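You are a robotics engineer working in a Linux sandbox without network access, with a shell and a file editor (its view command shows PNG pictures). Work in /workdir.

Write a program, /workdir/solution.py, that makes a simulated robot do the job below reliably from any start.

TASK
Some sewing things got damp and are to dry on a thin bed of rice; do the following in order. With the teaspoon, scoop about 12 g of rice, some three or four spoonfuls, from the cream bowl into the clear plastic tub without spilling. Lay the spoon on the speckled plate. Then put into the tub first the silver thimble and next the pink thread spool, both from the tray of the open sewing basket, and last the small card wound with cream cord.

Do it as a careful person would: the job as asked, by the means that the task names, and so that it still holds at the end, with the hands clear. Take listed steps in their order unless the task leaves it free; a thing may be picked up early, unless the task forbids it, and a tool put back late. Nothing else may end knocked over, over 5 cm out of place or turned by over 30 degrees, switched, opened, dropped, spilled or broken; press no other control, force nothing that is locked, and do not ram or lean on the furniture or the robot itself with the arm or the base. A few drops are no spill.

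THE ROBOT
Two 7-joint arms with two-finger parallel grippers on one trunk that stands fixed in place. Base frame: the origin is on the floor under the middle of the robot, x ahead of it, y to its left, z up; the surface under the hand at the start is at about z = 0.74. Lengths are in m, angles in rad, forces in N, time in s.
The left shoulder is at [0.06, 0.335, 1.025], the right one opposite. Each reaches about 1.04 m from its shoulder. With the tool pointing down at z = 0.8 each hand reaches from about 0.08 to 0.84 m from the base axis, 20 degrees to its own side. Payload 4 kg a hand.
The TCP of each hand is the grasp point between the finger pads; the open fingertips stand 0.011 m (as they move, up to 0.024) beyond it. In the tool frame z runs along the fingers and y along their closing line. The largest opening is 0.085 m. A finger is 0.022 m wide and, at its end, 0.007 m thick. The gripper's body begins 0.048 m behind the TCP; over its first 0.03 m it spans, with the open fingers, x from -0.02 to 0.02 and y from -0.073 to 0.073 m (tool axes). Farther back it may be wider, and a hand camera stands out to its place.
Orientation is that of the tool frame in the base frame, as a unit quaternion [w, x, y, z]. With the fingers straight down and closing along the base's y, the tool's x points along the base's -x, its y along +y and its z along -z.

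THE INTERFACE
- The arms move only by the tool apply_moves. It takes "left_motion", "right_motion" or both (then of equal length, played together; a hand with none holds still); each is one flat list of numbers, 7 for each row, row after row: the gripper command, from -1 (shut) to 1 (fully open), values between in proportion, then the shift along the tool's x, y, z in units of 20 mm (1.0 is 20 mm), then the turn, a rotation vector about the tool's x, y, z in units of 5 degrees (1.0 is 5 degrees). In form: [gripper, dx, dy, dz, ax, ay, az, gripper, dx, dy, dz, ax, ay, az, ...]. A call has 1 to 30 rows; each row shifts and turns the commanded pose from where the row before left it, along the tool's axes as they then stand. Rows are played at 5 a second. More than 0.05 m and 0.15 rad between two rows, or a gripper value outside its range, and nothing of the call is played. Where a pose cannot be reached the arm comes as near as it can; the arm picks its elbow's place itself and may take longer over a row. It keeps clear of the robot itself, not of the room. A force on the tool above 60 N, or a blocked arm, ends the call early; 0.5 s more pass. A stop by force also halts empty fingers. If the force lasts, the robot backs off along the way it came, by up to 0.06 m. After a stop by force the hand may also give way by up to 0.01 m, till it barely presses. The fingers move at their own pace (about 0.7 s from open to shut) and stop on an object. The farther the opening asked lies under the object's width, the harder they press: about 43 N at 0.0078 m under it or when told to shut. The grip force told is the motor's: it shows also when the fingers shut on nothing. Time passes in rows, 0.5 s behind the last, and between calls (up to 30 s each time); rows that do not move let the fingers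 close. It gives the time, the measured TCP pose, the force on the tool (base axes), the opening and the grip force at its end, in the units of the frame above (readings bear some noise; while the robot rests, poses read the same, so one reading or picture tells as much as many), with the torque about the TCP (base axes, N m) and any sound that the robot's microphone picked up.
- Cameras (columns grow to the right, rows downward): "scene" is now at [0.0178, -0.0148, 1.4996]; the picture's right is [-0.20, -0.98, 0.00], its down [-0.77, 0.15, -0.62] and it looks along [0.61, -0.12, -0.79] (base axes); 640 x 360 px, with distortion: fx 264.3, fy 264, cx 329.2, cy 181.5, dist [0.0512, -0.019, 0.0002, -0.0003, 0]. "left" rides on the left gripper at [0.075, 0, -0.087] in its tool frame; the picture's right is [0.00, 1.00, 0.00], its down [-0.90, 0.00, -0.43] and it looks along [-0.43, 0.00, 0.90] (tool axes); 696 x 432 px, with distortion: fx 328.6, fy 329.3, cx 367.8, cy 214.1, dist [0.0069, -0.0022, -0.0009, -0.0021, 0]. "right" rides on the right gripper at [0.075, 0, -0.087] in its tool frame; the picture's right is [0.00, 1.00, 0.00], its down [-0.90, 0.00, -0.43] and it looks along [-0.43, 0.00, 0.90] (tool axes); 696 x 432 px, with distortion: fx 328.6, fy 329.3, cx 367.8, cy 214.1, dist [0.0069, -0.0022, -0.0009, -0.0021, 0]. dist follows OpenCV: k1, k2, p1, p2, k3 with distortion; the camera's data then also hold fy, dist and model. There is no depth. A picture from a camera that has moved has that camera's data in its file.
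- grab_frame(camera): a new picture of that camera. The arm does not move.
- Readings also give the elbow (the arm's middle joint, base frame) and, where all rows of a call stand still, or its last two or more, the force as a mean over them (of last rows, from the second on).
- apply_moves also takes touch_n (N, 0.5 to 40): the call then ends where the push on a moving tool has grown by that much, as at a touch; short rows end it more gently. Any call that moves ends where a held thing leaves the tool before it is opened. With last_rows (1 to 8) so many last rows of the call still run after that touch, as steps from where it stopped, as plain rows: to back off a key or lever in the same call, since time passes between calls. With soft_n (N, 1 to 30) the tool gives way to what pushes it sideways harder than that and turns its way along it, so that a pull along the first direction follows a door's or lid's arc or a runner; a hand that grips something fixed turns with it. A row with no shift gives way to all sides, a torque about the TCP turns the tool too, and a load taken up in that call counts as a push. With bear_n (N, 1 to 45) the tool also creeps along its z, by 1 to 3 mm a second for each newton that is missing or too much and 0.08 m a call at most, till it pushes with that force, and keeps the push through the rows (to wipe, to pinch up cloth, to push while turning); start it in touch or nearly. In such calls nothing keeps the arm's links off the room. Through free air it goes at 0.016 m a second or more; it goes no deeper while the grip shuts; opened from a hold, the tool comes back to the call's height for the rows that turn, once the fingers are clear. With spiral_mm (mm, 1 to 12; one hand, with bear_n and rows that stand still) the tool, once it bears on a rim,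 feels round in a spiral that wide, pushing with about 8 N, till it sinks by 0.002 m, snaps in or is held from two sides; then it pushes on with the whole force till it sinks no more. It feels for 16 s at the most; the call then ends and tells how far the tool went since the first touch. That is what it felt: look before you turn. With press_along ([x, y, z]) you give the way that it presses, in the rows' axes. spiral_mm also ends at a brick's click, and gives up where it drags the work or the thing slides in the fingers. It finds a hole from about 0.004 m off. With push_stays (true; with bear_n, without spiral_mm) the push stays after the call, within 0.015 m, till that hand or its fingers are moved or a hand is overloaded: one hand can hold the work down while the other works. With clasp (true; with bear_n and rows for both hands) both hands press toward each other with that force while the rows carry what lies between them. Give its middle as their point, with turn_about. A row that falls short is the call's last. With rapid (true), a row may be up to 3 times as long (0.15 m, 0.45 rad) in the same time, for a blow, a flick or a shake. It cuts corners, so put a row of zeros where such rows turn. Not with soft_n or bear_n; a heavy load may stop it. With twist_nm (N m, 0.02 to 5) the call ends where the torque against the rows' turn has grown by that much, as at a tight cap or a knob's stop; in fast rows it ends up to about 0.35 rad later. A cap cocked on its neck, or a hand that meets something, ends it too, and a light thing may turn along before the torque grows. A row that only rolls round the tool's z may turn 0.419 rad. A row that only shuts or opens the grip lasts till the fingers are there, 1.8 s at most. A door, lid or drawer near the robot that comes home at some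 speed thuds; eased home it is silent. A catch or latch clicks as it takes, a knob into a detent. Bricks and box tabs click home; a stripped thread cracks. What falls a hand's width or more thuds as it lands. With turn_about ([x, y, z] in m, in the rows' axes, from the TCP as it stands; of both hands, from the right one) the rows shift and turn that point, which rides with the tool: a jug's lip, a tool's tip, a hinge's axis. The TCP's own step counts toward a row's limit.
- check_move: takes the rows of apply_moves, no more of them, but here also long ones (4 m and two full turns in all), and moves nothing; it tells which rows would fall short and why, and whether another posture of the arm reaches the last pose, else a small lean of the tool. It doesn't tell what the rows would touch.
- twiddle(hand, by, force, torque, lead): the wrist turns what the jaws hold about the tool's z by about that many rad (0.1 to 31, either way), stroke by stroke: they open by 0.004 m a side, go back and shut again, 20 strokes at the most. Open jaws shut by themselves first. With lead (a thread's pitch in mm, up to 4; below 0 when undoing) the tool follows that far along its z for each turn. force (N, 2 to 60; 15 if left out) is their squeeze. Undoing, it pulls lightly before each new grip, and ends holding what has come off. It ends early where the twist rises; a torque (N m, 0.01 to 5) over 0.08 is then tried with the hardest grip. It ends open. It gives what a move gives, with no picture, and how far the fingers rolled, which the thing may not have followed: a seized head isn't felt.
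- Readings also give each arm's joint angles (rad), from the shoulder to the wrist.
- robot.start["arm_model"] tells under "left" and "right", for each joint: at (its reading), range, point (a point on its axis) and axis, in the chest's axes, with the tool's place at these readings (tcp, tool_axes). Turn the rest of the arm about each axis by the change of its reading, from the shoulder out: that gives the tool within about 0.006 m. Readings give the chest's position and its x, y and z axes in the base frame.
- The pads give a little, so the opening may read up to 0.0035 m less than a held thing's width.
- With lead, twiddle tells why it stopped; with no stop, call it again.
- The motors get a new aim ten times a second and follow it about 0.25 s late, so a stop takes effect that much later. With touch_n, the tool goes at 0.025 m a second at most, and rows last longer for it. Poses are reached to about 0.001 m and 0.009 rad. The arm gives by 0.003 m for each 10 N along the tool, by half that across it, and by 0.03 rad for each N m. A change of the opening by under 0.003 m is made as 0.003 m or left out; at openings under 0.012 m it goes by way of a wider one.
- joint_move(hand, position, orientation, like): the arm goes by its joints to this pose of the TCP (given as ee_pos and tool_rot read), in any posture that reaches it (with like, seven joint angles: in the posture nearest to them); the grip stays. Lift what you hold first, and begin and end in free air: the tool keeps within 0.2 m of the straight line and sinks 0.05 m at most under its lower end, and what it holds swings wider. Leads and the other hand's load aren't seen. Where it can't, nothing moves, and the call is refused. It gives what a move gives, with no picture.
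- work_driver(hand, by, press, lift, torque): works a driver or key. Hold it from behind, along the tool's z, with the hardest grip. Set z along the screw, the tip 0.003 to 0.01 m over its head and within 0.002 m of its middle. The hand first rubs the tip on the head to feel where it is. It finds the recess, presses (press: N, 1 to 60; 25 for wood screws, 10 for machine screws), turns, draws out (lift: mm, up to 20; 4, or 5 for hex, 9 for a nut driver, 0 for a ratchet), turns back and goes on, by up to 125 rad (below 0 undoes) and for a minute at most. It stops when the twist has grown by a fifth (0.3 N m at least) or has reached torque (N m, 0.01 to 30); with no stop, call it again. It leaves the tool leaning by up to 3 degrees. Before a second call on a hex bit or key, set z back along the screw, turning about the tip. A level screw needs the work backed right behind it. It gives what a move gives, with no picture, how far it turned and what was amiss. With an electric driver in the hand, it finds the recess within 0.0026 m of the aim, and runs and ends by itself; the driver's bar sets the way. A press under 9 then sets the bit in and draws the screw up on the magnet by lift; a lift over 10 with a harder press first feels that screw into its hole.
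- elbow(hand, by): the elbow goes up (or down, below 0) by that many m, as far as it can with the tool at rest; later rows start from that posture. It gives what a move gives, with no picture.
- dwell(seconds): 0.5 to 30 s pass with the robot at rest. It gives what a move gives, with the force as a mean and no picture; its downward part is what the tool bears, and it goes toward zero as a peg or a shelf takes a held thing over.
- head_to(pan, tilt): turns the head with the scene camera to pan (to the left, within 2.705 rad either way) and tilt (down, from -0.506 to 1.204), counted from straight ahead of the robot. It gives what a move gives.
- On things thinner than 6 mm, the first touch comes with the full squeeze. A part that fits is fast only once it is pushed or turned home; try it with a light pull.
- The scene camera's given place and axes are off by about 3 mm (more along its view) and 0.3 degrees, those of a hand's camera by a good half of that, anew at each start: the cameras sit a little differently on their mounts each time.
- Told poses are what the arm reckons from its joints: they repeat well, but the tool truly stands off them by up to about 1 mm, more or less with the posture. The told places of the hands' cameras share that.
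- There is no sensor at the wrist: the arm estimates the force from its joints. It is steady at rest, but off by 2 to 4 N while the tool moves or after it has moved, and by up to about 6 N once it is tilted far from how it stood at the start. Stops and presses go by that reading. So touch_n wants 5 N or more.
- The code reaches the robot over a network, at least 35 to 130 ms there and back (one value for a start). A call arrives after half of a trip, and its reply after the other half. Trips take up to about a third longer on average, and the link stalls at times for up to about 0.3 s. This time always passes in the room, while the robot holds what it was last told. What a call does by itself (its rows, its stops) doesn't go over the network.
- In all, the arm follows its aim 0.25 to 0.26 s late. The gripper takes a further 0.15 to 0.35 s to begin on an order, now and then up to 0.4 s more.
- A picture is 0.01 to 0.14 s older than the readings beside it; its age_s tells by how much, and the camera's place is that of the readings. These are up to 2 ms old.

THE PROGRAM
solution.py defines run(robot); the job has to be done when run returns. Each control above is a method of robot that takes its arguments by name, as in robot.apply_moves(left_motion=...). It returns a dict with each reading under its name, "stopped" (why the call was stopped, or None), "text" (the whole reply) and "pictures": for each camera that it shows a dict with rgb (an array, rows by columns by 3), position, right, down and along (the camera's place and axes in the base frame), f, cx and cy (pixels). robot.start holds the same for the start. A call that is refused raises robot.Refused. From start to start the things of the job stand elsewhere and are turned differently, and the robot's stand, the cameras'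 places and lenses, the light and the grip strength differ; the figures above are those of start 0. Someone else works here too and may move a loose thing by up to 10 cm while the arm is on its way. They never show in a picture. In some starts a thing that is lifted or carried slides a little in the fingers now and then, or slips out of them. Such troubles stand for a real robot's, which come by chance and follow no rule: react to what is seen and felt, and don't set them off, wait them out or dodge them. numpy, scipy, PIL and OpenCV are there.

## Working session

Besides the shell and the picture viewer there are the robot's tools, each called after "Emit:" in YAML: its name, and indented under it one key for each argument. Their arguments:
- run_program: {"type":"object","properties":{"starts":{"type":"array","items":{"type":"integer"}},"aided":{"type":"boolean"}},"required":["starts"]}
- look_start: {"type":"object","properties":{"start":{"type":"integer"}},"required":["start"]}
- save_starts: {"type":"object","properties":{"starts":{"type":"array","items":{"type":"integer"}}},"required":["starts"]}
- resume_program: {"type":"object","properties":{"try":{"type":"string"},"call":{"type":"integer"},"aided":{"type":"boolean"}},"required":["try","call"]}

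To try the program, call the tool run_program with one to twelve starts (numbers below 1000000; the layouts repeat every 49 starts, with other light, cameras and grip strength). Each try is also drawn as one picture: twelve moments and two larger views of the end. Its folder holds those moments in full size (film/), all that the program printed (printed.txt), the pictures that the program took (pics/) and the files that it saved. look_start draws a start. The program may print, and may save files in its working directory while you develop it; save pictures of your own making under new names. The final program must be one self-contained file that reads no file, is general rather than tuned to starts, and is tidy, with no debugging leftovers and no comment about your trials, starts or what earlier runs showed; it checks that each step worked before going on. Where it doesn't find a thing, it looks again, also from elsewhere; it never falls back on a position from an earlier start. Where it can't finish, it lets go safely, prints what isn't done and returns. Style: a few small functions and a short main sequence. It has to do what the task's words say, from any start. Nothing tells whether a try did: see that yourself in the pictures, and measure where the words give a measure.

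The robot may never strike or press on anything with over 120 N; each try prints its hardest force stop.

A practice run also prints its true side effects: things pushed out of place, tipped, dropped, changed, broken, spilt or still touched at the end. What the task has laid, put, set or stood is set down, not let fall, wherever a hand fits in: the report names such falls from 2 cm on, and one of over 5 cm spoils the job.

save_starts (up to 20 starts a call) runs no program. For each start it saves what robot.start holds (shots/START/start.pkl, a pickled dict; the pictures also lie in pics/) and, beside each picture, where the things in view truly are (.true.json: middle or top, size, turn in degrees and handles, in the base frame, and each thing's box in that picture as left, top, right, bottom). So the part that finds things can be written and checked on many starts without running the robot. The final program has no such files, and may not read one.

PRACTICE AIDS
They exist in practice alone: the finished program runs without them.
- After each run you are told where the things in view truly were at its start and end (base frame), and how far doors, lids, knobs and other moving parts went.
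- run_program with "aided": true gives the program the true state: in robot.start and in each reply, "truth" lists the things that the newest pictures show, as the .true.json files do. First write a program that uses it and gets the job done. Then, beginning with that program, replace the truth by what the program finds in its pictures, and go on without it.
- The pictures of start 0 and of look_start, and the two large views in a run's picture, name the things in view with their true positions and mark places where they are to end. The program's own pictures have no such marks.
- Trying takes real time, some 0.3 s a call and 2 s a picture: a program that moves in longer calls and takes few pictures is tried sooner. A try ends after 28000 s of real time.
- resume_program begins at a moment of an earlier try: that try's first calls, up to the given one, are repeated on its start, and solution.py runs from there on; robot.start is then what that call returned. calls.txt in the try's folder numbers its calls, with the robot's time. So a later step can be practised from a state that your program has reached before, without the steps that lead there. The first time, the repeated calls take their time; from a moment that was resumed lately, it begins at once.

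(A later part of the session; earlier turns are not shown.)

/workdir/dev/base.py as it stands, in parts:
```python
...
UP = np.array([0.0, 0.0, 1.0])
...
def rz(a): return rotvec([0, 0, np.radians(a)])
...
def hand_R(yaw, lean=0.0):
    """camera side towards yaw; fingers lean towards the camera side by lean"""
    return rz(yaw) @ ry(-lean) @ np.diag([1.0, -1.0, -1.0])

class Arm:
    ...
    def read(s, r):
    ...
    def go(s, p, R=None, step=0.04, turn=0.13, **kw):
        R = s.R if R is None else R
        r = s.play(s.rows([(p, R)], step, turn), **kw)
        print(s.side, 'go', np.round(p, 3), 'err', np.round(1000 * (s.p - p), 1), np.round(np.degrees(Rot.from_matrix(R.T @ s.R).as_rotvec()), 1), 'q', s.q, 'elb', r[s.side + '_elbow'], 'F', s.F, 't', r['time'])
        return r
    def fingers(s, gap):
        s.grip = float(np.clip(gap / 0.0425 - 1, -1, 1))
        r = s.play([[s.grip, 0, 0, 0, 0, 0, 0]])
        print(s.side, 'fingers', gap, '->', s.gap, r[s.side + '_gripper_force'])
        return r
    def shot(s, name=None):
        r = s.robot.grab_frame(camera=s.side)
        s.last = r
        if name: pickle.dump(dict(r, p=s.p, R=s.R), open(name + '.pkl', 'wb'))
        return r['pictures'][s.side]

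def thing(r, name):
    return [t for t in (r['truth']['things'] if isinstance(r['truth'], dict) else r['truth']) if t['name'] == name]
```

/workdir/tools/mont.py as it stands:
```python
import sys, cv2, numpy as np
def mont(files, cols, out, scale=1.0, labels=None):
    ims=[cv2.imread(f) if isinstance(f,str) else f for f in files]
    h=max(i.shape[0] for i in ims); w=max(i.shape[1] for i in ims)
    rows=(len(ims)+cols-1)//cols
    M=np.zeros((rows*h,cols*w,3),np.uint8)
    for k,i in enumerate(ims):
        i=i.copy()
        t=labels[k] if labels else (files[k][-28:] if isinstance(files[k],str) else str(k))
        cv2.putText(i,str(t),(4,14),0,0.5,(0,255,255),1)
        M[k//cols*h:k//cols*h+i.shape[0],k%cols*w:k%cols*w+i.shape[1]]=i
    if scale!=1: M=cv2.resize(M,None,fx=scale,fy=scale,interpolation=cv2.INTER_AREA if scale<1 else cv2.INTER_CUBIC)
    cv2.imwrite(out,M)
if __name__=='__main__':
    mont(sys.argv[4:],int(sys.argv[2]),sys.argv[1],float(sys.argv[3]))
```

Emit:
run_program:
  starts: [0]
  aided: true

```text
start 0: the program ran to its end; ended at 26 s after 22 calls; force stops 0; side effects: none; picture: runs/005_start0/film.png
truly, at the start (base frame, m): teaspoon middle [0.359, -0.006, 0.747], turned -86.0 degrees; cereal bowl middle [0.59, -0.2, 0.774], turned 90.0 degrees; notions tub middle [0.77, -0.18, 0.765], turned 90.0 degrees; plate middle [0.38, -0.452, 0.753], turned 84.0 degrees; thimble middle [0.725, 0.375, 0.82], turned 90.0 degrees; thread spool middle [0.785, 0.35, 0.825], turned 90.0 degrees; card of piping cord middle [0.432, 0.009, 0.755], turned 17.0 degrees; drinking glass middle [0.405, -0.178, 0.814], turned 90.0 degrees; starch can cap middle [0.498, 0.342, 0.864], turned 100.0 degrees; steam iron middle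 [0.66, 0.168, 0.863], turned -81.0 degrees; starch can middle [0.498, 0.342, 0.803], turned 100.0 degrees; steam iron cord middle [0.428, 0.272, 0.749]; thread spool middle [0.65, 0.275, 0.825], turned 90.0 degrees; thread spool middle [0.605, 0.362, 0.825], turned 90.0 degrees; steam iron plug middle [0.33, 0.507, 0.875], turned 0.0 degrees; notions tray middle [0.69, 0.319, 0.821], turned 90.0 degrees
truly, at the end (base frame, m): teaspoon middle [0.359, -0.006, 0.747], turned -86.0 degrees; cereal bowl middle [0.59, -0.2, 0.774], turned 90.0 degrees; notions tub middle [0.77, -0.18, 0.765], turned 90.0 degrees; plate middle [0.38, -0.452, 0.753], turned 84.0 degrees; thimble middle [0.725, 0.375, 0.82], turned 90.0 degrees; thread spool middle [0.785, 0.35, 0.825], turned 90.0 degrees; card of piping cord middle [0.432, 0.009, 0.755], turned 17.0 degrees; starch can cap middle [0.498, 0.342, 0.864], turned 100.0 degrees; drinking glass middle [0.405, -0.178, 0.814], turned 90.0 degrees; starch can middle [0.498, 0.342, 0.803], turned 100.0 degrees; steam iron plug middle [0.33, 0.507, 0.875], turned 0.0 degrees; thread spool middle [0.605, 0.362, 0.825], turned 90.0 degrees; sewing basket lid middle [0.69, 0.46, 0.914], turned to 108.0 degrees (shut 0.0, open 108.0); thread spool middle [0.65, 0.275, 0.825], turned 90.0 degrees; steam iron middle [0.66, 0.168, 0.863], turned -81.0 degrees; steam iron cord middle [0.428, 0.272, 0.749]
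truly, parts that move: sewing basket lid turns from 0 (shut) to 108 (open) degrees: 108 at the start, 108 to 108 on the way, 108 at the end; steam iron heat dial turns from 0 (shut) to 270 (open) degrees: 0 at the start, 0 to 0 on the way, 0 at the end; basket handle turns from -116 (shut) to 116 (open) degrees: 116 at the start, 116 to 116 on the way, 116 at the end
8, 0.814], 'size': [0.086, 0.084, 0.148], 'yaw': 90.0, 'tilt': 0, 'foot_top_z': [0.74, 0.888]}, {'name': 'starch can cap', 'centre': [0.498, 0.342, 0.864], 'size': [0.045, 0.045, 0.034], 'yaw': 100.0, 'tilt': 0, 'foot_top_z': [0.847, 0.881]}, {'name': 'starch can', 'centre': [0.498, 0.342, 0.803], 'size': [0.052, 0.052, 0.126], 'yaw': 100.0, 'tilt': 0, 'foot_top_z': [0.74, 0.866]}, {'name': 'sewing pin', 'centre': [0.753, 0.102, 0.763], 'size': [0.048, 0.005, 0.004], 'yaw': 98.0, 'tilt': 2, 'foot_top_z': [0.76, 0.767]}, {'name': 'steam iron plug', 'centre': [0.33, 0.507, 0.875], 'size': [0.03, 0.036, 0.045], 'yaw': 0.0, 'tilt': 90, 'foot_top_z': [0.857, 0.893]}, {'name': 'thread spool', 'centre': [0.605, 0.362, 0.825], 'size': [0.029, 0.028, 0.03], 'yaw': 90.0, 'tilt': 0, 'foot_top_z': [0.81, 0.84]}, {'name': 'pin dish', 'centre': [0.745, 0.102, 0.755], 'size': [0.1, 0.08, 0.03], 'yaw': 98.0, 'tilt': 0, 'foot_top_z': [0.74, 0.77]}, {'name': 'sewing basket lid', 'centre': [0.69, 0.46, 0.914], 'handles': [[0.69, 0.481, 1.014]], 'moves': 'turns', 'axis': [-1.0, 0.0, 0.0], 'pivot': [0.69, 0.414, 0.829], 'now': 108.0, 'shut_open': [0.0, 108.0]}, {'name': 'thread spool', 'centre': [0.65, 0.275, 0.825], 'size': [0.029, 0.028, 0.03], 'yaw': 90.0, 'tilt': 0, 'foot_top_z': [0.81, 0.84]}]
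right go [ 0.79 -0.18  0.86] err [ 0.1  1.5 -0.6] [-0.2  0.2  0.1] q [ 0.077  1.204 -0.681  0.532  0.695  1.353  2.73 ] elb [0.4512, -0.3071, 1.1789] F [-0.5 -0.9  0.7] t 14.7
right go [ 0.63 -0.2   0.98] err [-0.7 -1.1 -0.7] [ 0.1 -0.5 -0.1] q [-0.112  0.827 -0.805  1.03   0.567  1.477  2.585] elb [0.364, -0.371, 1.3129] F [ 0.   0.2 -2.4] t 16.6
right go [0.38 0.   0.98] err [-1.2 -0.5  1.3] [ 0.3 -0.1 -0. ] q [ 0.264  0.559 -0.869  1.527  0.443  1.264  1.946] elb [0.2731, -0.28, 1.3839] F [-0.9 -1.  -1.4] t 19.2
right go [0.4  0.   0.82] err [-0.4  1.8 -0.5] [-0.3  0.6 -0. ] q [ 0.323  0.798 -0.721  1.698  0.634  0.895  1.836] elb [0.3451, -0.242, 1.3219] F [-0.2 -0.4 -0.6] t 20.8
right go [0.33 0.   0.82] err [ 0.8 -0.7 -0.1] [-0.2 -0.1  0.3] q [ 0.944  0.553 -0.218  2.094  0.944  0.539  1.183] elb [0.1939, -0.1552, 1.383] F [-0.2  0.5 -0.7] t 22.3
right go [0.33  0.    0.775] err [-0.9  0.4  0.4] [-0.  -0.2 -0.2] q [1.23  0.668 0.077 2.161 1.225 0.379 0.803] elb [0.153, -0.085, 1.3551] F [ 0.2 -0.4  0.2] t 23.5
right go [0.33 0.   0.98] err [0.3 0.4 0.1] [ 0.1 -0.  -0.1] q [ 0.351  0.454 -0.78   1.639  0.34   1.19   1.936] elb [0.2321, -0.2748, 1.405] F [-0.8 -0.5 -1.7] t 25.6
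```

```bash
cd /workdir; ls runs/005_start0 runs/005_start0/pics; grep -v "^\[{" runs/005_start0/printed.txt | cut -c1-260 | head -20; cat runs/005_start0/calls.txt | cut -c1-150| head -8; python3 tools/mont.py view/m1.png 2 1.3 runs/005_start0/pics/00[1-9]*.png runs/005_start0/pics/0[1-9]*.png
```

```text
runs/005_start0:
bowl.pkl
calls.txt
film
film.png
pics
printed.txt
solution.py
spoon.pkl
spoon2.pkl
survey.pkl
tray_hi.pkl
tray_lo.pkl
tub.pkl

runs/005_start0/pics:
000_left.json
000_left.png
000_right.json
000_right.png
000_scene.json
000_scene.png
003_left.json
003_left.png
005_left.json
005_left.png
010_right.json
010_right.png
014_right.json
014_right.png
016_right.json
016_right.png
021_right.json
021_right.png
024_right.json
024_right.png
left go [0.45 0.3  1.12] err [-0.2  0.4  0. ] [ 0.1 -0.  -0. ] q [-0.161  0.199 -0.295  1.408  0.056  1.543  3.011] elb [0.1389, 0.3489, 1.4381] F [ 0.5 -0.6 -0.2] t 1.6
left go [0.62 0.32 1.08] err [ 0.3 -1.   0.7] [-0.2  0.1  0.1] q [-0.148  0.429 -0.279  1.251  0.15   1.218  3.019] elb [0.231, 0.3611, 1.408] F [ 0.  -0.7 -0.9] t 3.2
left go [0.72 0.35 0.95] err [ 0.3  0.2 -0.8] [ 0.1 -0.1  0.1] q [-0.161  0.813 -0.291  0.983  0.229  1.196  3.053] elb [0.36, 0.384, 1.315] F [ 0.9 -0.2  0.4] t 4.9
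taken
dict_keys(['stopped', 'text', 'taken', 'truth', 'pictures'])
left go [0.7  0.35 1.08] err [-0.5 -0.1 -0.1] [-0.  0. -0.] q [-0.161  0.737 -0.363  0.721  0.257  1.539  3.065] elb [0.3357, 0.3811, 1.338] F [ 0.4 -0.2 -0.6] t 6.5
left go [0.45 0.3  1.12] err [-0.1 -0.8  0.3] [-0.1 -0.3 -0.3] q [-0.278  0.209 -0.456  1.407  0.094  1.541  2.964] elb [0.1398, 0.3591, 1.4368] F [-0.8 -0.1 -0.3] t 8.6
right go [ 0.42 -0.1   1.1 ] err [ 0.1 -0.5 -0.1] [0.2 0.1 0.3] q [ 0.023  0.592 -0.918  1.117  0.267  1.81   2.288] elb [0.291, -0.3332, 1.3769] F [ 1.   0.6 -2.8] t 9.8
right go [ 0.63 -0.2   0.95] err [0.5 0.9 0. ] [-0.2  0.3 -0.3] q [-0.112  0.86  -0.791  1.063  0.569  1.426  2.58 ] elb [0.3729, -0.3722, 1.3028] F [-0.1 -0.7  0. ] t 11.9
right go [ 0.62 -0.2   0.88] err [0.2 0.1 0.6] [ 0.2 -0.3  0.2] q [-0.131  0.895 -0.759  1.241  0.613  1.229  2.505] elb [0.382, -0.3789, 1.291] F [-0.1 -0.3 -1. ] t 13.0
right go [ 0.79 -0.18  0.86] err [ 0.1  1.5 -0.6] [-0.2  0.2  0.1] q [ 0.077  1.204 -0.681  0.532  0.695  1.353  2.73 ] elb [0.4512, -0.3071, 1.1789] F [-0.5 -0.9  0.7] t 14.7
right go [ 0.63 -0.2   0.98] err [-0.7 -1.1 -0.7] [ 0.1 -0.5 -0.1] q [-0.112  0.827 -0.805  1.03   0.567  1.477  2.585] elb [0.364, -0.371, 1.3129] F [ 0.   0.2 -2.4] t 16.6
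right go [0.38 0.   0.98] err [-1.2 -0.5  1.3] [ 0.3 -0.1 -0. ] q [ 0.264  0.559 -0.869  1.527  0.443  1.264  1.946] elb [0.2731, -0.28, 1.3839] F [-0.9 -1.  -1.4] t 19.2
right go [0.4  0.   0.82] err [-0.4  1.8 -0.5] [-0.3  0.6 -0. ] q [ 0.323  0.798 -0.721  1.698  0.634  0.895  1.836] elb [0.3451, -0.242, 1.3219] F [-0.2 -0.4 -0.6] t 20.8
right go [0.33 0.   0.82] err [ 0.8 -0.7 -0.1] [-0.2 -0.1  0.3] q [ 0.944  0.553 -0.218  2.094  0.944  0.539  1.183] elb [0.1939, -0.1552, 1.383] F [-0.2  0.5 -0.7] t 22.3
right go [0.33  0.    0.775] err [-0.9  0.4  0.4] [-0.  -0.2 -0.2] q [1.23  0.668 0.077 2.161 1.225 0.379 0.803] elb [0.153, -0.085, 1.3551] F [ 0.2 -0.4  0.2] t 23.5
right go [0.33 0.   0.98] err [0.3 0.4 0.1] [ 0.1 -0.  -0.1] q [ 0.351  0.454 -0.78   1.639  0.34   1.19   1.936] elb [0.2321, -0.2748, 1.405] F [-0.8 -0.5 -1.7] t 25.6
1 1.6 s apply_moves
2 3.2 s apply_moves
3 3.3 s grab_frame
4 4.9 s apply_moves
5 5.0 s grab_frame
6 6.5 s apply_moves
7 8.6 s apply_moves
8 9.8 s apply_moves
```

```bash
cd /workdir; P=runs/005_start0/pics; python3 tools/mont.py view/m1.png 2 1.25 $P/003_left.png $P/005_left.png $P/014_right.png $P/016_right.png $P/021_right.png $P/024_right.png; python3 -c "
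import pickle
seen=set()
for n in ['bowl','tub','tray_lo','tray_hi']:
  for t in pickle.load(open('runs/005_start0/%s.pkl'%n,'rb'))['truth']:
    k=(t['name'],tuple(t['centre']))
    if k not in seen: print(t)
    seen.add(k)
" | cut -c1-230
```

```text
{'name': 'teaspoon', 'centre': [0.359, -0.006, 0.747], 'size': [0.14, 0.029, 0.014], 'yaw': -86.0, 'tilt': 0, 'foot_top_z': [0.74, 0.754], 'handles': [[0.358, 0.013, 0.747]]}
{'name': 'cereal bowl', 'centre': [0.59, -0.2, 0.774], 'size': [0.15, 0.148, 0.068], 'yaw': 90.0, 'tilt': 0, 'foot_top_z': [0.74, 0.808]}
{'name': 'notions tub', 'centre': [0.77, -0.18, 0.765], 'size': [0.13, 0.09, 0.05], 'yaw': 90.0, 'tilt': 0, 'foot_top_z': [0.74, 0.79]}
{'name': 'plate', 'centre': [0.38, -0.452, 0.753], 'size': [0.216, 0.216, 0.026], 'yaw': 84.0, 'tilt': 0, 'foot_top_z': [0.74, 0.766]}
{'name': 'thimble', 'centre': [0.725, 0.375, 0.82], 'size': [0.019, 0.019, 0.021], 'yaw': 90.0, 'tilt': 0, 'foot_top_z': [0.81, 0.831]}
{'name': 'thread spool', 'centre': [0.785, 0.35, 0.825], 'size': [0.029, 0.028, 0.03], 'yaw': 90.0, 'tilt': 0, 'foot_top_z': [0.81, 0.84]}
{'name': 'card of piping cord', 'centre': [0.432, 0.009, 0.755], 'size': [0.07, 0.06, 0.03], 'yaw': 17.0, 'tilt': 0, 'foot_top_z': [0.74, 0.77]}
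{'name': 'drinking glass', 'centre': [0.405, -0.178, 0.814], 'size': [0.086, 0.084, 0.148], 'yaw': 90.0, 'tilt': 0, 'foot_top_z': [0.74, 0.888]}
{'name': 'starch can cap', 'centre': [0.498, 0.342, 0.864], 'size': [0.045, 0.045, 0.034], 'yaw': 100.0, 'tilt': 0, 'foot_top_z': [0.847, 0.881]}
{'name': 'starch can', 'centre': [0.498, 0.342, 0.803], 'size': [0.052, 0.052, 0.126], 'yaw': 100.0, 'tilt': 0, 'foot_top_z': [0.74, 0.866]}
{'name': 'sewing pin', 'centre': [0.753, 0.102, 0.763], 'size': [0.048, 0.005, 0.004], 'yaw': 98.0, 'tilt': 2, 'foot_top_z': [0.76, 0.767]}
{'name': 'steam iron plug', 'centre': [0.33, 0.507, 0.875], 'size': [0.03, 0.036, 0.045], 'yaw': 0.0, 'tilt': 90, 'foot_top_z': [0.857, 0.893]}
{'name': 'thread spool', 'centre': [0.605, 0.362, 0.825], 'size': [0.029, 0.028, 0.03], 'yaw': 90.0, 'tilt': 0, 'foot_top_z': [0.81, 0.84]}
{'name': 'pin dish', 'centre': [0.745, 0.102, 0.755], 'size': [0.1, 0.08, 0.03], 'yaw': 98.0, 'tilt': 0, 'foot_top_z': [0.74, 0.77]}
{'name': 'sewing basket lid', 'centre': [0.69, 0.46, 0.914], 'handles': [[0.69, 0.481, 1.014]], 'moves': 'turns', 'axis': [-1.0, 0.0, 0.0], 'pivot': [0.69, 0.414, 0.829], 'now': 108.0, 'shut_open': [0.0, 108.0]}
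{'name': 'thread spool', 'centre': [0.65, 0.275, 0.825], 'size': [0.029, 0.028, 0.03], 'yaw': 90.0, 'tilt': 0, 'foot_top_z': [0.81, 0.84]}
{'name': 'to-do note', 'centre': [0.874, 0.05, 0.749], 'corners': [[0.807, 0.073, 0.748], [0.822, 0.002, 0.748], [0.941, 0.027, 0.748], [0.926, 0.098, 0.748]], 'top_z': 0.75, 'own_corners': [[0.941, 0.027, 0.748], [0.926, 0.098, 0
{'name': 'note pad', 'centre': [0.874, 0.05, 0.744], 'size': [0.075, 0.125, 0.008], 'yaw': 102.0, 'tilt': 0, 'foot_top_z': [0.74, 0.748]}
{'name': 'notions tray', 'centre': [0.69, 0.319, 0.821], 'size': [0.166, 0.248, 0.03], 'yaw': 90.0, 'tilt': 0, 'foot_top_z': [0.806, 0.836]}
{'name': 'elastic roll', 'centre': [0.765, 0.272, 0.824], 'size': [0.054, 0.054, 0.029], 'yaw': 90.0, 'tilt': 0, 'foot_top_z': [0.81, 0.839]}
{'name': 'sewing basket', 'centre': [0.69, 0.319, 0.784], 'size': [0.188, 0.27, 0.088], 'yaw': 90.0, 'tilt': 0, 'foot_top_z': [0.74, 0.828]}
{'name': 'basket handle', 'centre': [0.69, 0.409, 0.772], 'handles': [[0.69, 0.438, 0.758]], 'moves': 'turns', 'axis': [-1.0, 0.0, 0.0], 'pivot': [0.69, 0.319, 0.816], 'now': 116.0, 'shut_open': [-116.0, 116.0]}
{'name': 'steam iron heat dial', 'centre': [0.663, 0.169, 0.828], 'handles': [[0.663, 0.169, 0.828]], 'moves': 'turns', 'axis': [-0.97, -0.24, 0.0], 'pivot': [0.658, 0.168, 0.828], 'now': 0.0, 'shut_open': [0.0, 270.0]}
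{'name': 'steam iron', 'centre': [0.66, 0.168, 0.863], 'size': [0.246, 0.109, 0.128], 'yaw': -81.0, 'tilt': 90, 'foot_top_z': [0.74, 0.986]}
```

View /workdir/view/m1.png

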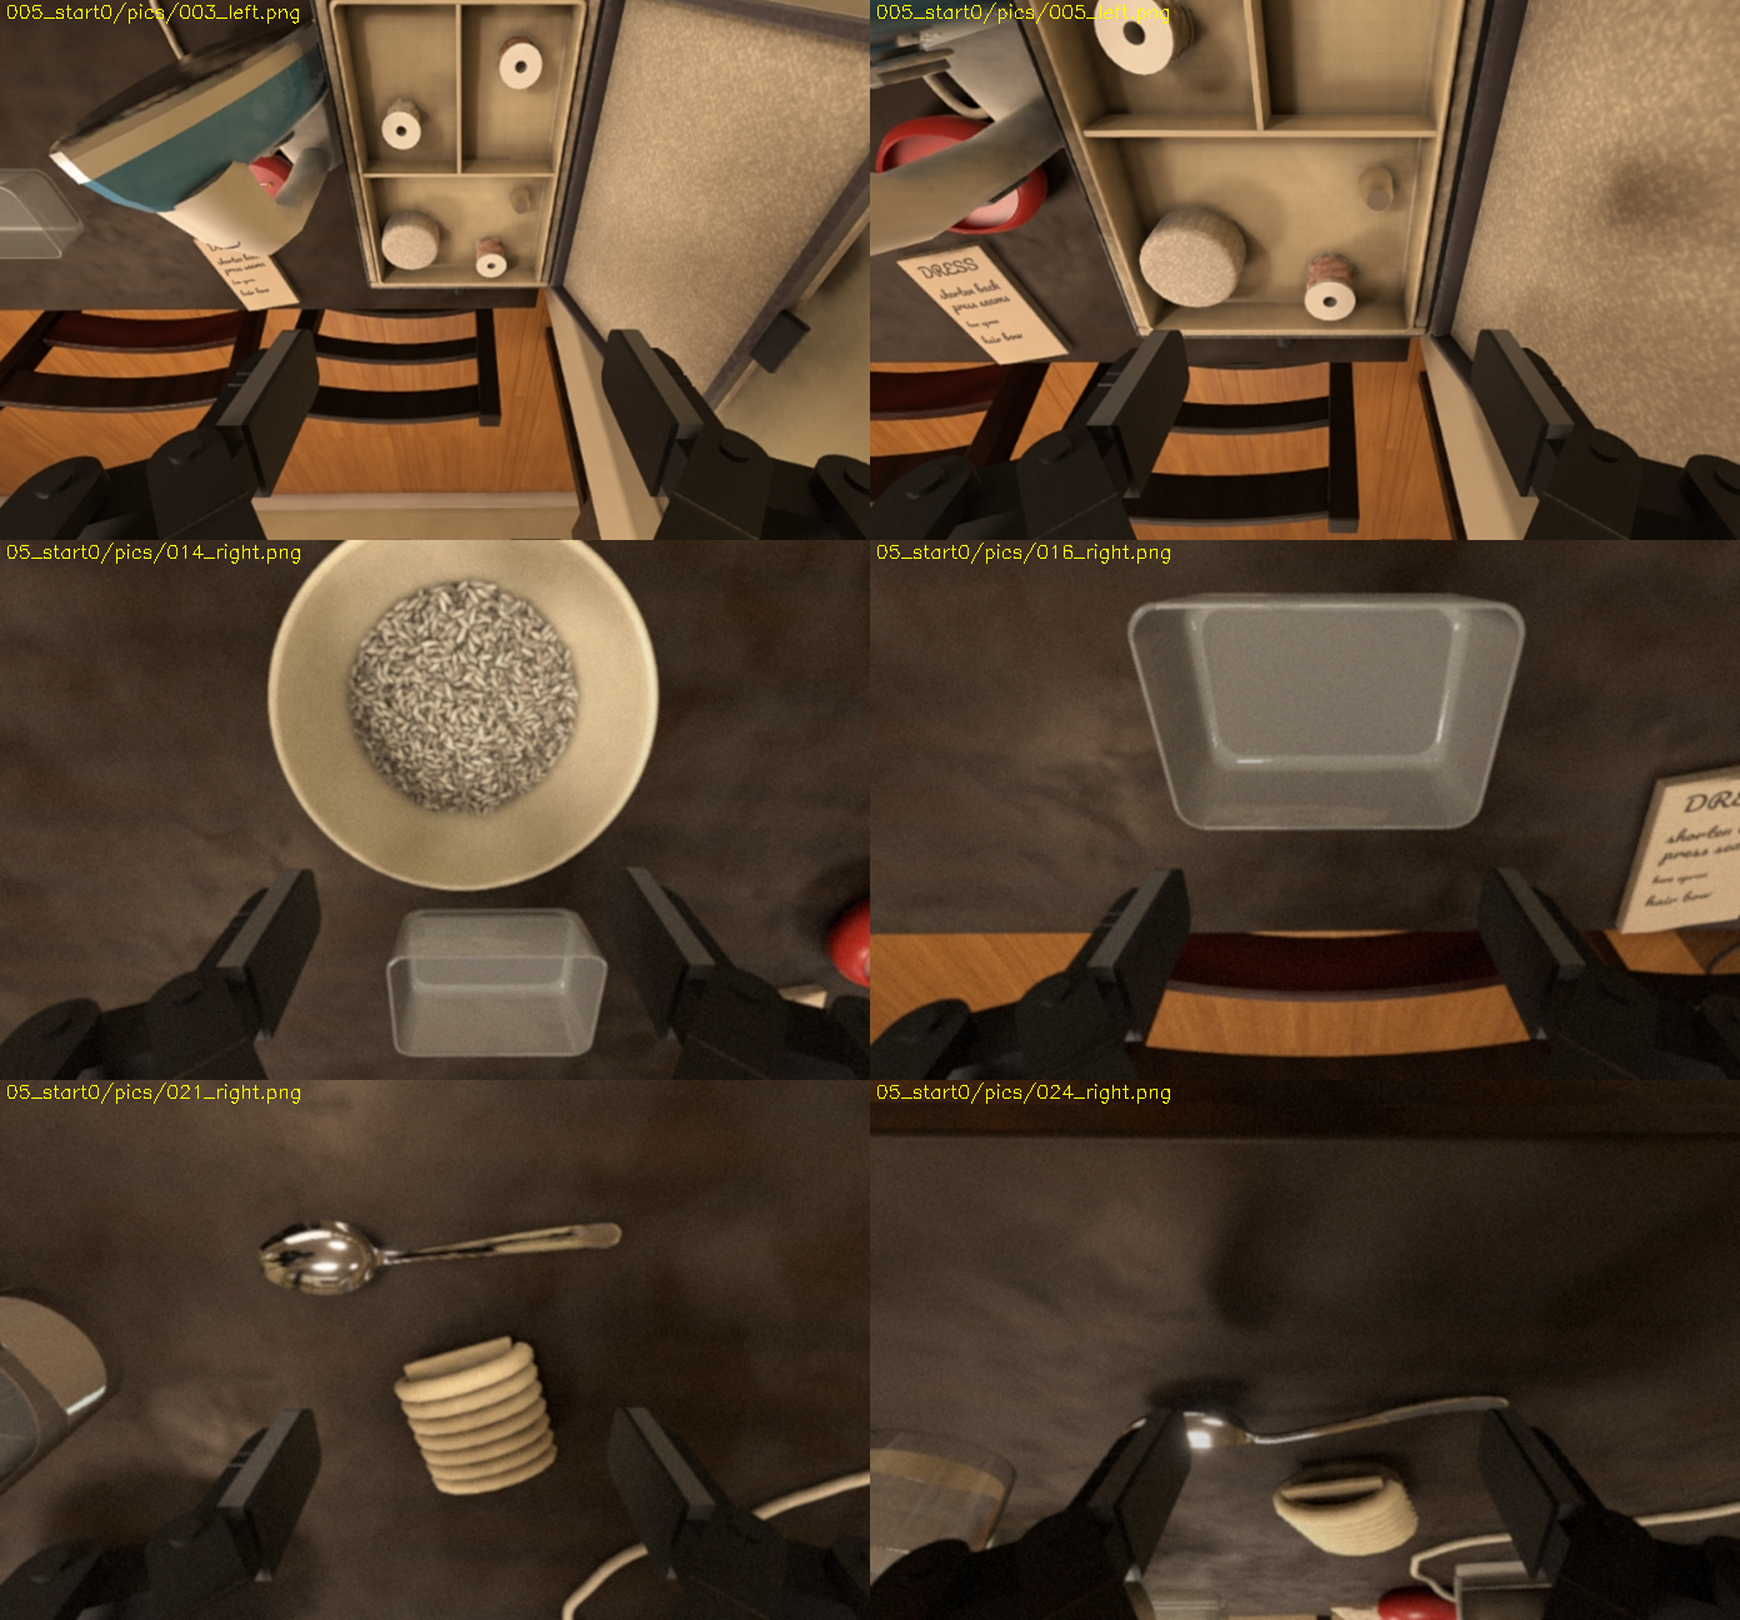

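```bash
cd /workdir; cat > tools/geo.py <<'E'
import numpy as np, cv2, pickle, json
def load(png):
    c=json.load(open(png[:-4]+'.json'))
    c={k:(np.array(v) if isinstance(v,list) else v) for k,v in c.items()}
    c['rgb']=cv2.imread(png)[...,::-1].copy()
    return c
def proj(c,P):
    P=np.asarray(P,float); d=P-c['position']
    z=d@c['along']; x=d@c['right']/z; y=d@c['down']/z
    k1,k2,p1,p2,k3=c['dist']; r=x*x+y*y; g=1+r*(k1+r*(k2+r*k3))
    return np.stack([c['cx']+c['f']*(x*g+2*p1*x*y+p2*(r+2*x*x)), c['cy']+c['fy']*(y*g+p1*(r+2*y*y)+2*p2*x*y)],-1)
def ray(c,uv):
    uv=np.asarray(uv,float)
    K=np.array([[c['f'],0,c['cx']],[0,c['fy'],c['cy']],[0,0,1]])
    n=cv2.undistortPoints(uv.reshape(-1,1,2),K,np.array(c['dist'])).reshape(uv.shape)
    return n[...,:1]*c['right']+n[...,1:]*c['down']+c['along']
def plane_img(c,o,u,v,res,nu,nv):
    a,b=np.meshgrid((np.arange(nu)-nu/2)*res,(np.arange(nv)-nv/2)*res)
    P=np.asarray(o)+a[...,None]*np.asarray(u)+b[...,None]*np.asarray(v)
    m=proj(c,P).astype(np.float32)
    return cv2.remap(c['rgb'],m[...,0],m[...,1],cv2.INTER_CUBIC)
def grid(im,res,step=0.01):
    im=im.copy(); h,w=im.shape[:2]; o=im.copy()
    for k in range(-30,31):
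        x=int(round(w/2+k*step/res)); y=int(round(h/2+k*step/res))
        col=(255,255,0) if k==0 else (0,255,255)
        cv2.line(o,(x,0),(x,h),col,1); cv2.line(o,(0,y),(w,y),col,1)
    return cv2.addWeighted(im,0.75,o,0.25,0)
E
python3 - <<'E'
import sys; sys.path.insert(0,'tools')
from geo import *
P='runs/005_start0/pics/'
a=np.radians(-86); u=np.array([np.cos(a),np.sin(a),0]); v=np.array([-np.sin(a),np.cos(a),0])
c1=load(P+'021_right.png'); c2=load(P+'024_right.png')
print(c1['position'],c2['position'])
i1=grid(plane_img(c1,[.359,-.006,.749],u,v,0.00015,1100,300),.00015)
i2=grid(plane_img(c2,[.359,-.006,.74],u,[0,0,-1],0.00015,1100,300),.00015)
cv2.imwrite('view/m1.png',np.clip(np.vstack([i1,i2])[...,::-1]*1.4,0,255).astype(np.uint8))
# rice level
cs=[load(P+'014_right.png'),load(P+'000_left.png'),load(P+'000_right.png'),load(P+'010_right.png')]
for z in np.arange(.75,.785,.002):
    ims=[cv2.cvtColor(plane_img(c,[.59,-.2,z],[1,0,0],[0,1,0],0.0005,110,110),cv2.COLOR_RGB2GRAY).astype(np.float32) for c in cs]
    ims=[cv2.GaussianBlur(i,(0,0),2)-cv2.GaussianBlur(i,(0,0),8) for i in ims]
    print(round(z,3),[round(np.corrcoef(ims[0].ravel(),i.ravel())[0,1],2) for i in ims[1:]])
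for uv in [(280,125),(462,125),(372,32),(372,219)]:
    r=ray(cs[0],np.array(uv)); 
    print([np.round(cs[0]['position']+r*(z-cs[0]['position'][2])/r[2],4) for z in (.765,.77)])
E
```

```text
[3.263e-01 7.000e-04 9.064e-01] [ 2.251e-01 -6.000e-04  8.208e-01]
0.75 [np.float64(0.07), np.float64(-0.0), np.float64(0.0)]
0.752 [np.float64(0.06), np.float64(-0.02), np.float64(-0.04)]
0.754 [np.float64(0.01), np.float64(-0.03), np.float64(-0.08)]
0.756 [np.float64(-0.05), np.float64(-0.04), np.float64(-0.12)]
0.758 [np.float64(-0.08), np.float64(-0.02), np.float64(-0.15)]
0.76 [np.float64(-0.08), np.float64(0.02), np.float64(-0.14)]
0.762 [np.float64(-0.12), np.float64(0.1), np.float64(-0.08)]
0.764 [np.float64(-0.04), np.float64(0.21), np.float64(0.04)]
0.766 [np.float64(0.31), np.float64(0.34), np.float64(0.2)]
0.768 [np.float64(0.59), np.float64(0.43), np.float64(0.37)]
0.77 [np.float64(0.29), np.float64(0.49), np.float64(0.52)]
0.772 [np.float64(-0.08), np.float64(0.5), np.float64(0.61)]
0.774 [np.float64(-0.14), np.float64(0.46), np.float64(0.62)]
0.776 [np.float64(-0.07), np.float64(0.37), np.float64(0.54)]
0.778 [np.float64(-0.01), np.float64(0.27), np.float64(0.4)]
0.78 [np.float64(-0.0), np.float64(0.17), np.float64(0.26)]
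0.782 [np.float64(0.06), np.float64(0.09), np.float64(0.13)]
0.784 [np.float64(0.09), np.float64(0.02), np.float64(0.03)]
[array([ 0.583 , -0.2533,  0.765 ]), array([ 0.5821, -0.252 ,  0.77  ])]
[array([ 0.5831, -0.1438,  0.765 ]), array([ 0.5822, -0.1452,  0.77  ])]
[array([ 0.5343, -0.1981,  0.765 ]), array([ 0.5346, -0.1981,  0.77  ])]
[array([ 0.6462, -0.1979,  0.765 ]), array([ 0.6437, -0.1979,  0.77  ])]
```

View /workdir/view/m1.png

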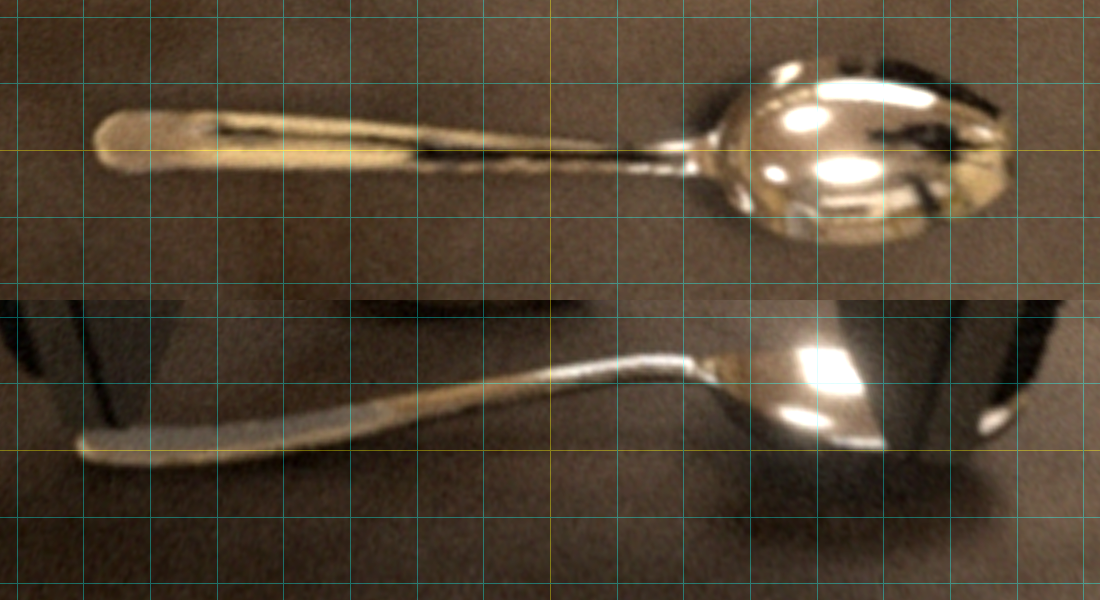

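```bash
cd /workdir; cat > dev/e2.py <<'E'
def run(robot):
    L, R = Arm(robot, 'left'), Arm(robot, 'right')
    sp = thing(robot.start, 'teaspoon')[0]
    L.go([0.42, 0.2, 1.15], hand_R(180))
    L.go([0.3, 0.35, 1.15], hand_R(150))
    yaw, beta = sp['yaw'], 25
    u = rz(yaw)[:, 0]
    c = np.array([*sp['centre'][:2], 0.74])
    H = hand_R(yaw, beta)
    corner = c - 0.036 * u
    p = corner - H @ np.array([-0.011, 0, 0.024])
    R.go([0.42, -0.15, 1.05], hand_R(90))
    R.go([0.42, -0.1, 1.05], hand_R(0))
    R.go([p[0], p[1], 1.0], hand_R(-60, 10))
    R.fingers(0.025)
    R.go(p + 0.1 * UP, H)
    R.shot('pre')
    R.go(p + 0.01 * UP, H)
    R.shot('pre2')
    R.go(p - 0.006 * UP, H, step=0.002, touch_n=5)
    print(R.r['text'].split('\n')[0:3], R.p - p)
    R.go(p + 0.0005 * UP, H)
    R.fingers(0)
    R.shot('held')
    print(thing(R.last, 'teaspoon'), R.p, R.R)
    R.go(p + 0.2 * UP, H)
    R.shot('held2')
    print(thing(R.last, 'teaspoon'), R.p, R.R)
    R.go([0.42, -0.05, 1.02], hand_R(0, beta))
    R.shot('held3')
    print(thing(R.last, 'teaspoon'), R.p, R.R)
    # left camera looks along -y, level
    Rl = hand_R(-90, 90 + 25.5 - 25)
    r = robot.joint_move(hand='left', position=[0.47, 0.08, 0.99], orientation=[float(v) for v in np.roll(Rot.from_matrix(hand_R(90, -64.5)).as_quat(), 1)])
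    L.read(r); print(r['text'])
    L.shot('side')
E
cat dev/base.py dev/e2.py > solution.py
```

```text
(no output)
```

Emit:
run_program:
  starts: [0]
  aided: true

```text
start 0: the program ran to its end; ended at 38 s after 20 calls; force stops 0; side effects: drawer teaspoon is still touched; picture: runs/006_start0/film.png
truly, at the start (base frame, m): teaspoon middle [0.359, -0.006, 0.747], turned -86.0 degrees; cereal bowl middle [0.59, -0.2, 0.774], turned 90.0 degrees; notions tub middle [0.77, -0.18, 0.765], turned 90.0 degrees; plate middle [0.38, -0.452, 0.753], turned 84.0 degrees; thimble middle [0.725, 0.375, 0.82], turned 90.0 degrees; thread spool middle [0.785, 0.35, 0.825], turned 90.0 degrees; card of piping cord middle [0.432, 0.009, 0.755], turned 17.0 degrees; drinking glass middle [0.405, -0.178, 0.814], turned 90.0 degrees; starch can cap middle [0.498, 0.342, 0.864], turned 100.0 degrees; steam iron middle [0.66, 0.168, 0.863], turned -81.0 degrees; starch can middle [0.498, 0.342, 0.803], turned 100.0 degrees; steam iron cord middle [0.428, 0.272, 0.749]; thread spool middle [0.65, 0.275, 0.825], turned 90.0 degrees; thread spool middle [0.605, 0.362, 0.825], turned 90.0 degrees; steam iron plug middle [0.33, 0.507, 0.875], turned 0.0 degrees; notions tray middle [0.69, 0.319, 0.821], turned 90.0 degrees
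truly, at the end (base frame, m): teaspoon middle [0.456, -0.05, 1.0], turned 0.0 degrees; cereal bowl middle [0.59, -0.2, 0.774], turned 90.0 degrees; notions tub middle [0.77, -0.18, 0.765], turned 90.0 degrees; plate middle [0.38, -0.452, 0.753], turned 84.0 degrees; thread spool middle [0.785, 0.35, 0.825], turned 90.0 degrees; card of piping cord middle [0.432, 0.009, 0.755], turned 17.0 degrees; steam iron middle [0.66, 0.168, 0.863], turned -81.0 degrees; drinking glass middle [0.405, -0.178, 0.814], turned 90.0 degrees; starch can cap middle [0.498, 0.342, 0.864], turned 100.0 degrees; steam iron cord middle [0.428, 0.272, 0.749]; thread spool middle [0.65, 0.275, 0.825], turned 90.0 degrees; starch can middle [0.498, 0.342, 0.803], turned 100.0 degrees; thread spool middle [0.605, 0.362, 0.825], turned 90.0 degrees; pin dish middle [0.745, 0.102, 0.755], turned 98.0 degrees; notions tray middle [0.69, 0.319, 0.821], turned 90.0 degrees; elastic roll middle [0.765, 0.272, 0.824], turned 90.0 degrees
truly, parts that move: sewing basket lid turns from 0 (shut) to 108 (open) degrees: 108 at the start, 108 to 108 on the way, 108 at the end
.  -0.1] t 21.9
['time: 21.9', 'left_ee_pos: [0.3893, 0.2343, 1.1519]', 'left_tool_rot: [0.005, 0.068, 0.998, 0.003]'] [ 0.00042333 -0.00058534 -0.00010019]
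right go [0.356 0.03  0.767] err [-0.6 -0.5 -0.3] [-0.  -0.2  0.2] q [ 1.297  0.991  0.483  1.41  -0.141  1.15  -2.37 ] elb [0.162, 0.0091, 1.2529] F [-0.3 -0.3 -0.6] t 22.7
right fingers 0 -> 0.008 42.7
[{'name': 'teaspoon', 'centre': [0.359, -0.006, 0.747], 'size': [0.14, 0.029, 0.014], 'yaw': -86.0, 'tilt': 0, 'foot_top_z': [0.74, 0.754], 'handles': [[0.358, 0.013, 0.747]]}] [0.3561 0.0301 0.7668] [[ 0.06019377 -0.99776126  0.02914064]
 [-0.90600196 -0.06686495 -0.41795875]
 [ 0.41897154 -0.00124297 -0.90799851]]
right go [0.356 0.03  0.966] err [  -0.6   -0.3 -119.1] [ 0.  -0.4  0.1] q [ 1.312  0.866  0.515  1.372 -0.101  1.307 -2.356] elb [0.1491, -0.0199, 1.2948] F [ 0.3 -1.  -0.7] t 25.2
[{'name': 'teaspoon', 'centre': [0.359, -0.006, 0.828], 'size': [0.14, 0.029, 0.014], 'yaw': -86.0, 'tilt': 0, 'foot_top_z': [0.82, 0.835], 'handles': [[0.357, 0.013, 0.827]]}] [0.3559 0.0298 0.8473] [[ 0.06159317 -0.99767011  0.02933665]
 [-0.90719427 -0.06821486 -0.4151449 ]
 [ 0.41617886 -0.00104395 -0.90928217]]
right go [ 0.42 -0.05  1.02] err [ 0.1  0.4 -0.7] [-0.2  0.2 -0.2] q [ 1.154  0.192  0.321  1.843  0.358  0.852 -1.047] elb [0.0981, -0.2569, 1.4379] F [-0.4 -0.9  0.1] t 28.4
[{'name': 'teaspoon', 'centre': [0.456, -0.05, 1.0], 'size': [0.14, 0.029, 0.014], 'yaw': 0.0, 'tilt': 1, 'foot_top_z': [0.992, 1.008], 'handles': [[0.437, -0.05, 1.0]]}] [ 0.4201 -0.0496  1.0193] [[ 0.90495998  0.00107989  0.42549532]
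 [ 0.0028237  -0.99999    -0.00346764]
 [ 0.42548732  0.00433954 -0.90495398]]
time: 38.3
left_ee_pos: [0.4704, 0.08, 0.9898]
left_tool_rot: [0.379, 0.598, 0.598, -0.376]
left_wrist_force: [0.9, -2.9, 1.5]
left_torque: [0.31, 0.03, 0.1]
left_finger_gap: 0.0853
left_gripper_force: 0.0
left_joint angles: [-0.113, 0.574, -0.056, 1.948, -1.23, 1.225, -0.663]
left_elbow: [0.2861, 0.3609, 1.378]
right_ee_pos: [0.4201, -0.0493, 1.0198]
right_tool_rot: [0.002, 0.976, 0.0, 0.218]
right_wrist_force: [0.1, -1.1, -0.9]
right_torque: [0.22, 0.0, -0.06]
right_finger_gap: 0.008
right_gripper_force: 42.8
right_joint angles: [1.155, 0.192, 0.323, 1.841, 0.358, 0.855, -1.049]
right_elbow: [0.0979, -0.257, 1.4371]
the left upper arm leant on something, up to 6 N
chest position: [-0.0001, -0.0001, 1.0248]
chest axes: [[1.0, 0.0, 0.0], [0.0, 1.0, 0.0], [0.0, 0.0, 1.0]]
head pan, tilt: [-0.199, 0.902]
stops so far: 1
```

```bash
cd /workdir; head -12 runs/006_start0/printed.txt | cut -c1-250; cat runs/006_start0/calls.txt | tr '\n' ';'; P=runs/006_start0/pics; ls $P; python3 tools/mont.py view/m1.png 2 1 $(ls $P/*.png | tail -6)
```

```text
left go [0.42 0.2  1.15] err [-0.2  0.4  0. ] [ 0.1 -0.1 -0. ] q [ 0.042  0.183 -0.38   1.335  0.066  1.634  2.73 ] elb [0.1349, 0.3329, 1.4391] F [-0.3 -0.3 -1.4] t 1.0
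STOPPED stopped in row 3 (left hand): the arm was blocked (upper arm on something outside); the commanded pose is now the measured one
left go [0.3  0.35 1.15] err [  90.  -115.6    1.3] [ -0.5  -0.5 -22.4] q [-0.771  0.443 -1.644  1.428  0.459  1.728  2.47 ] elb [0.177, 0.4611, 1.408] F [ 0.9 -0.7 -1.1] t 4.4
right go [ 0.42 -0.15  1.05] err [-0.8  0.7  1.3] [ 0.1  0.2 -0.2] q [-0.009  0.29  -0.627  1.559  0.169  1.347  0.937] elb [0.177, -0.3379, 1.4292] F [ 1.   0.8 -2. ] t 7.7
right go [ 0.42 -0.1   1.05] err [ 0.2  0.4 -0.5] [-0.2  0.1  0.2] q [ 0.332  0.314 -0.332  1.489  0.108  1.358 -0.675] elb [0.1829, -0.2939, 1.4259] F [-0.6 -1.2 -1.1] t 10.9
right go [0.356 0.03  1.   ] err [-0.3  0.   0.5] [ 0.3 -0.1 -0.3] q [ 0.892  0.469 -0.145  1.415  0.223  1.347 -2.124] elb [0.1829, -0.1861, 1.401] F [-0.8 -0.8 -1.7] t 13.5
right fingers 0.025 -> 0.0248 0.0
right go [0.356 0.03  0.866] err [-0.4 -0.6 43.2] [ 2.5 -4.9 -8. ] q [ 1.002  0.684 -0.051  1.389  0.264  1.349 -2.494] elb [0.208, -0.1089, 1.351] F [ 0.2 -0.8 -0.1] t 16.5
right go [0.356 0.03  0.776] err [0.  0.3 0.4] [-0.   0.3 -0.2] q [ 1.3    0.983  0.487  1.393 -0.131  1.183 -2.368] elb [0.16, 0.0071, 1.2561] F [-0.5 -0.2 -0.8] t 19.4
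STOPPED stopped in row 9 (right hand): the force on the tool changed by as much as was asked; the commanded pose now lies on the row's line, as far along as the tool got
right go [0.356 0.03  0.76 ] err [ 0.4 -0.6  5.9] [-0.   0.2 -0.2] q [ 1.297  0.998  0.483  1.4   -0.136  1.161 -2.367] elb [0.1622, 0.0099, 1.2499] F [ 0.   0.  -0.1] t 21.9
['time: 21.9', 'left_ee_pos: [0.3893, 0.2343, 1.1519]', 'left_tool_rot: [0.005, 0.068, 0.998, 0.003]'] [ 0.00042333 -0.00058534 -0.00010019]
1 1.0 s apply_moves;2 4.4 s apply_moves;3 7.7 s apply_moves;4 10.9 s apply_moves;5 13.5 s apply_moves;6 15.1 s apply_moves;7 16.5 s apply_moves;8 16.6 s grab_frame;9 19.4 s apply_moves;10 19.5 s grab_frame;11 21.9 s apply_moves;12 22.7 s apply_moves;13 23.9 s apply_moves;14 24.0 s grab_frame;15 25.2 s apply_moves;16 25.3 s grab_frame;17 28.4 s apply_moves;18 28.5 s grab_frame;19 38.3 s joint_move;20 38.4 s grab_frame;000_left.json
000_left.png
000_right.json
000_right.png
000_scene.json
000_scene.png
010_right.json
010_right.png
013_right.json
013_right.png
017_right.json
017_right.png
020_right.json
020_right.png
022_right.json
022_right.png
025_left.json
025_left.png
```

View /workdir/view/m1.png

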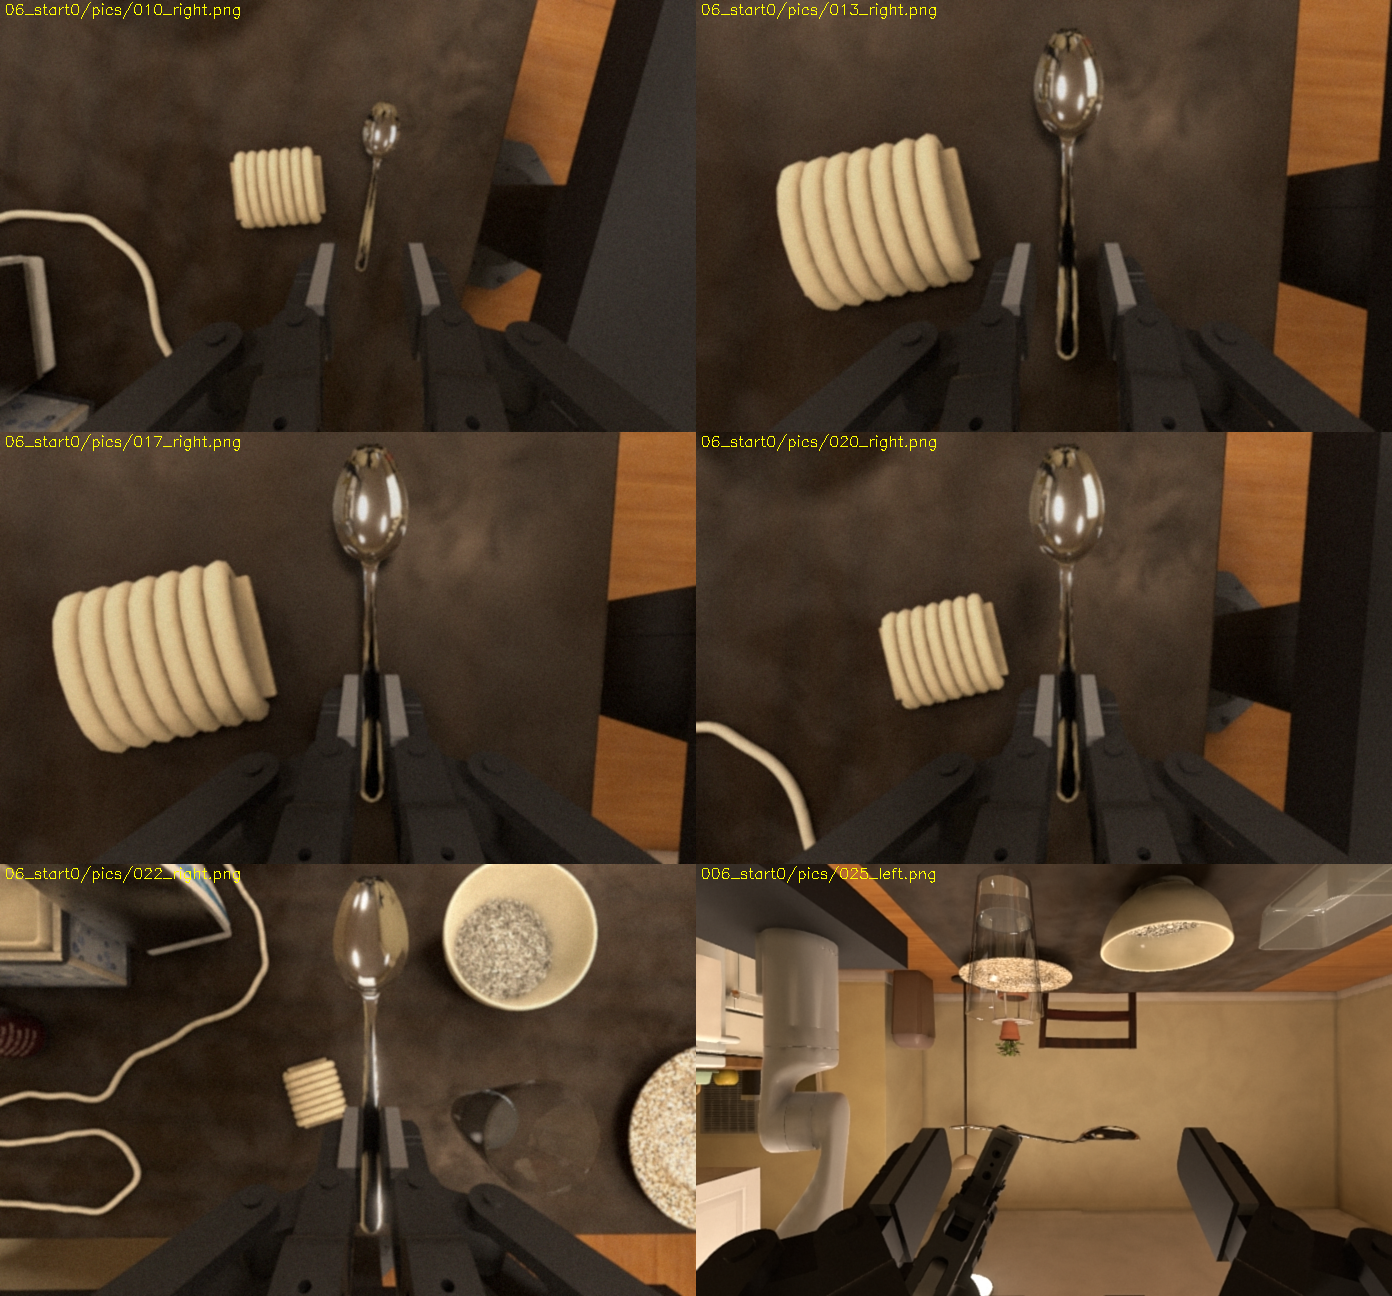

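View /workdir/runs/006_start0/film.png

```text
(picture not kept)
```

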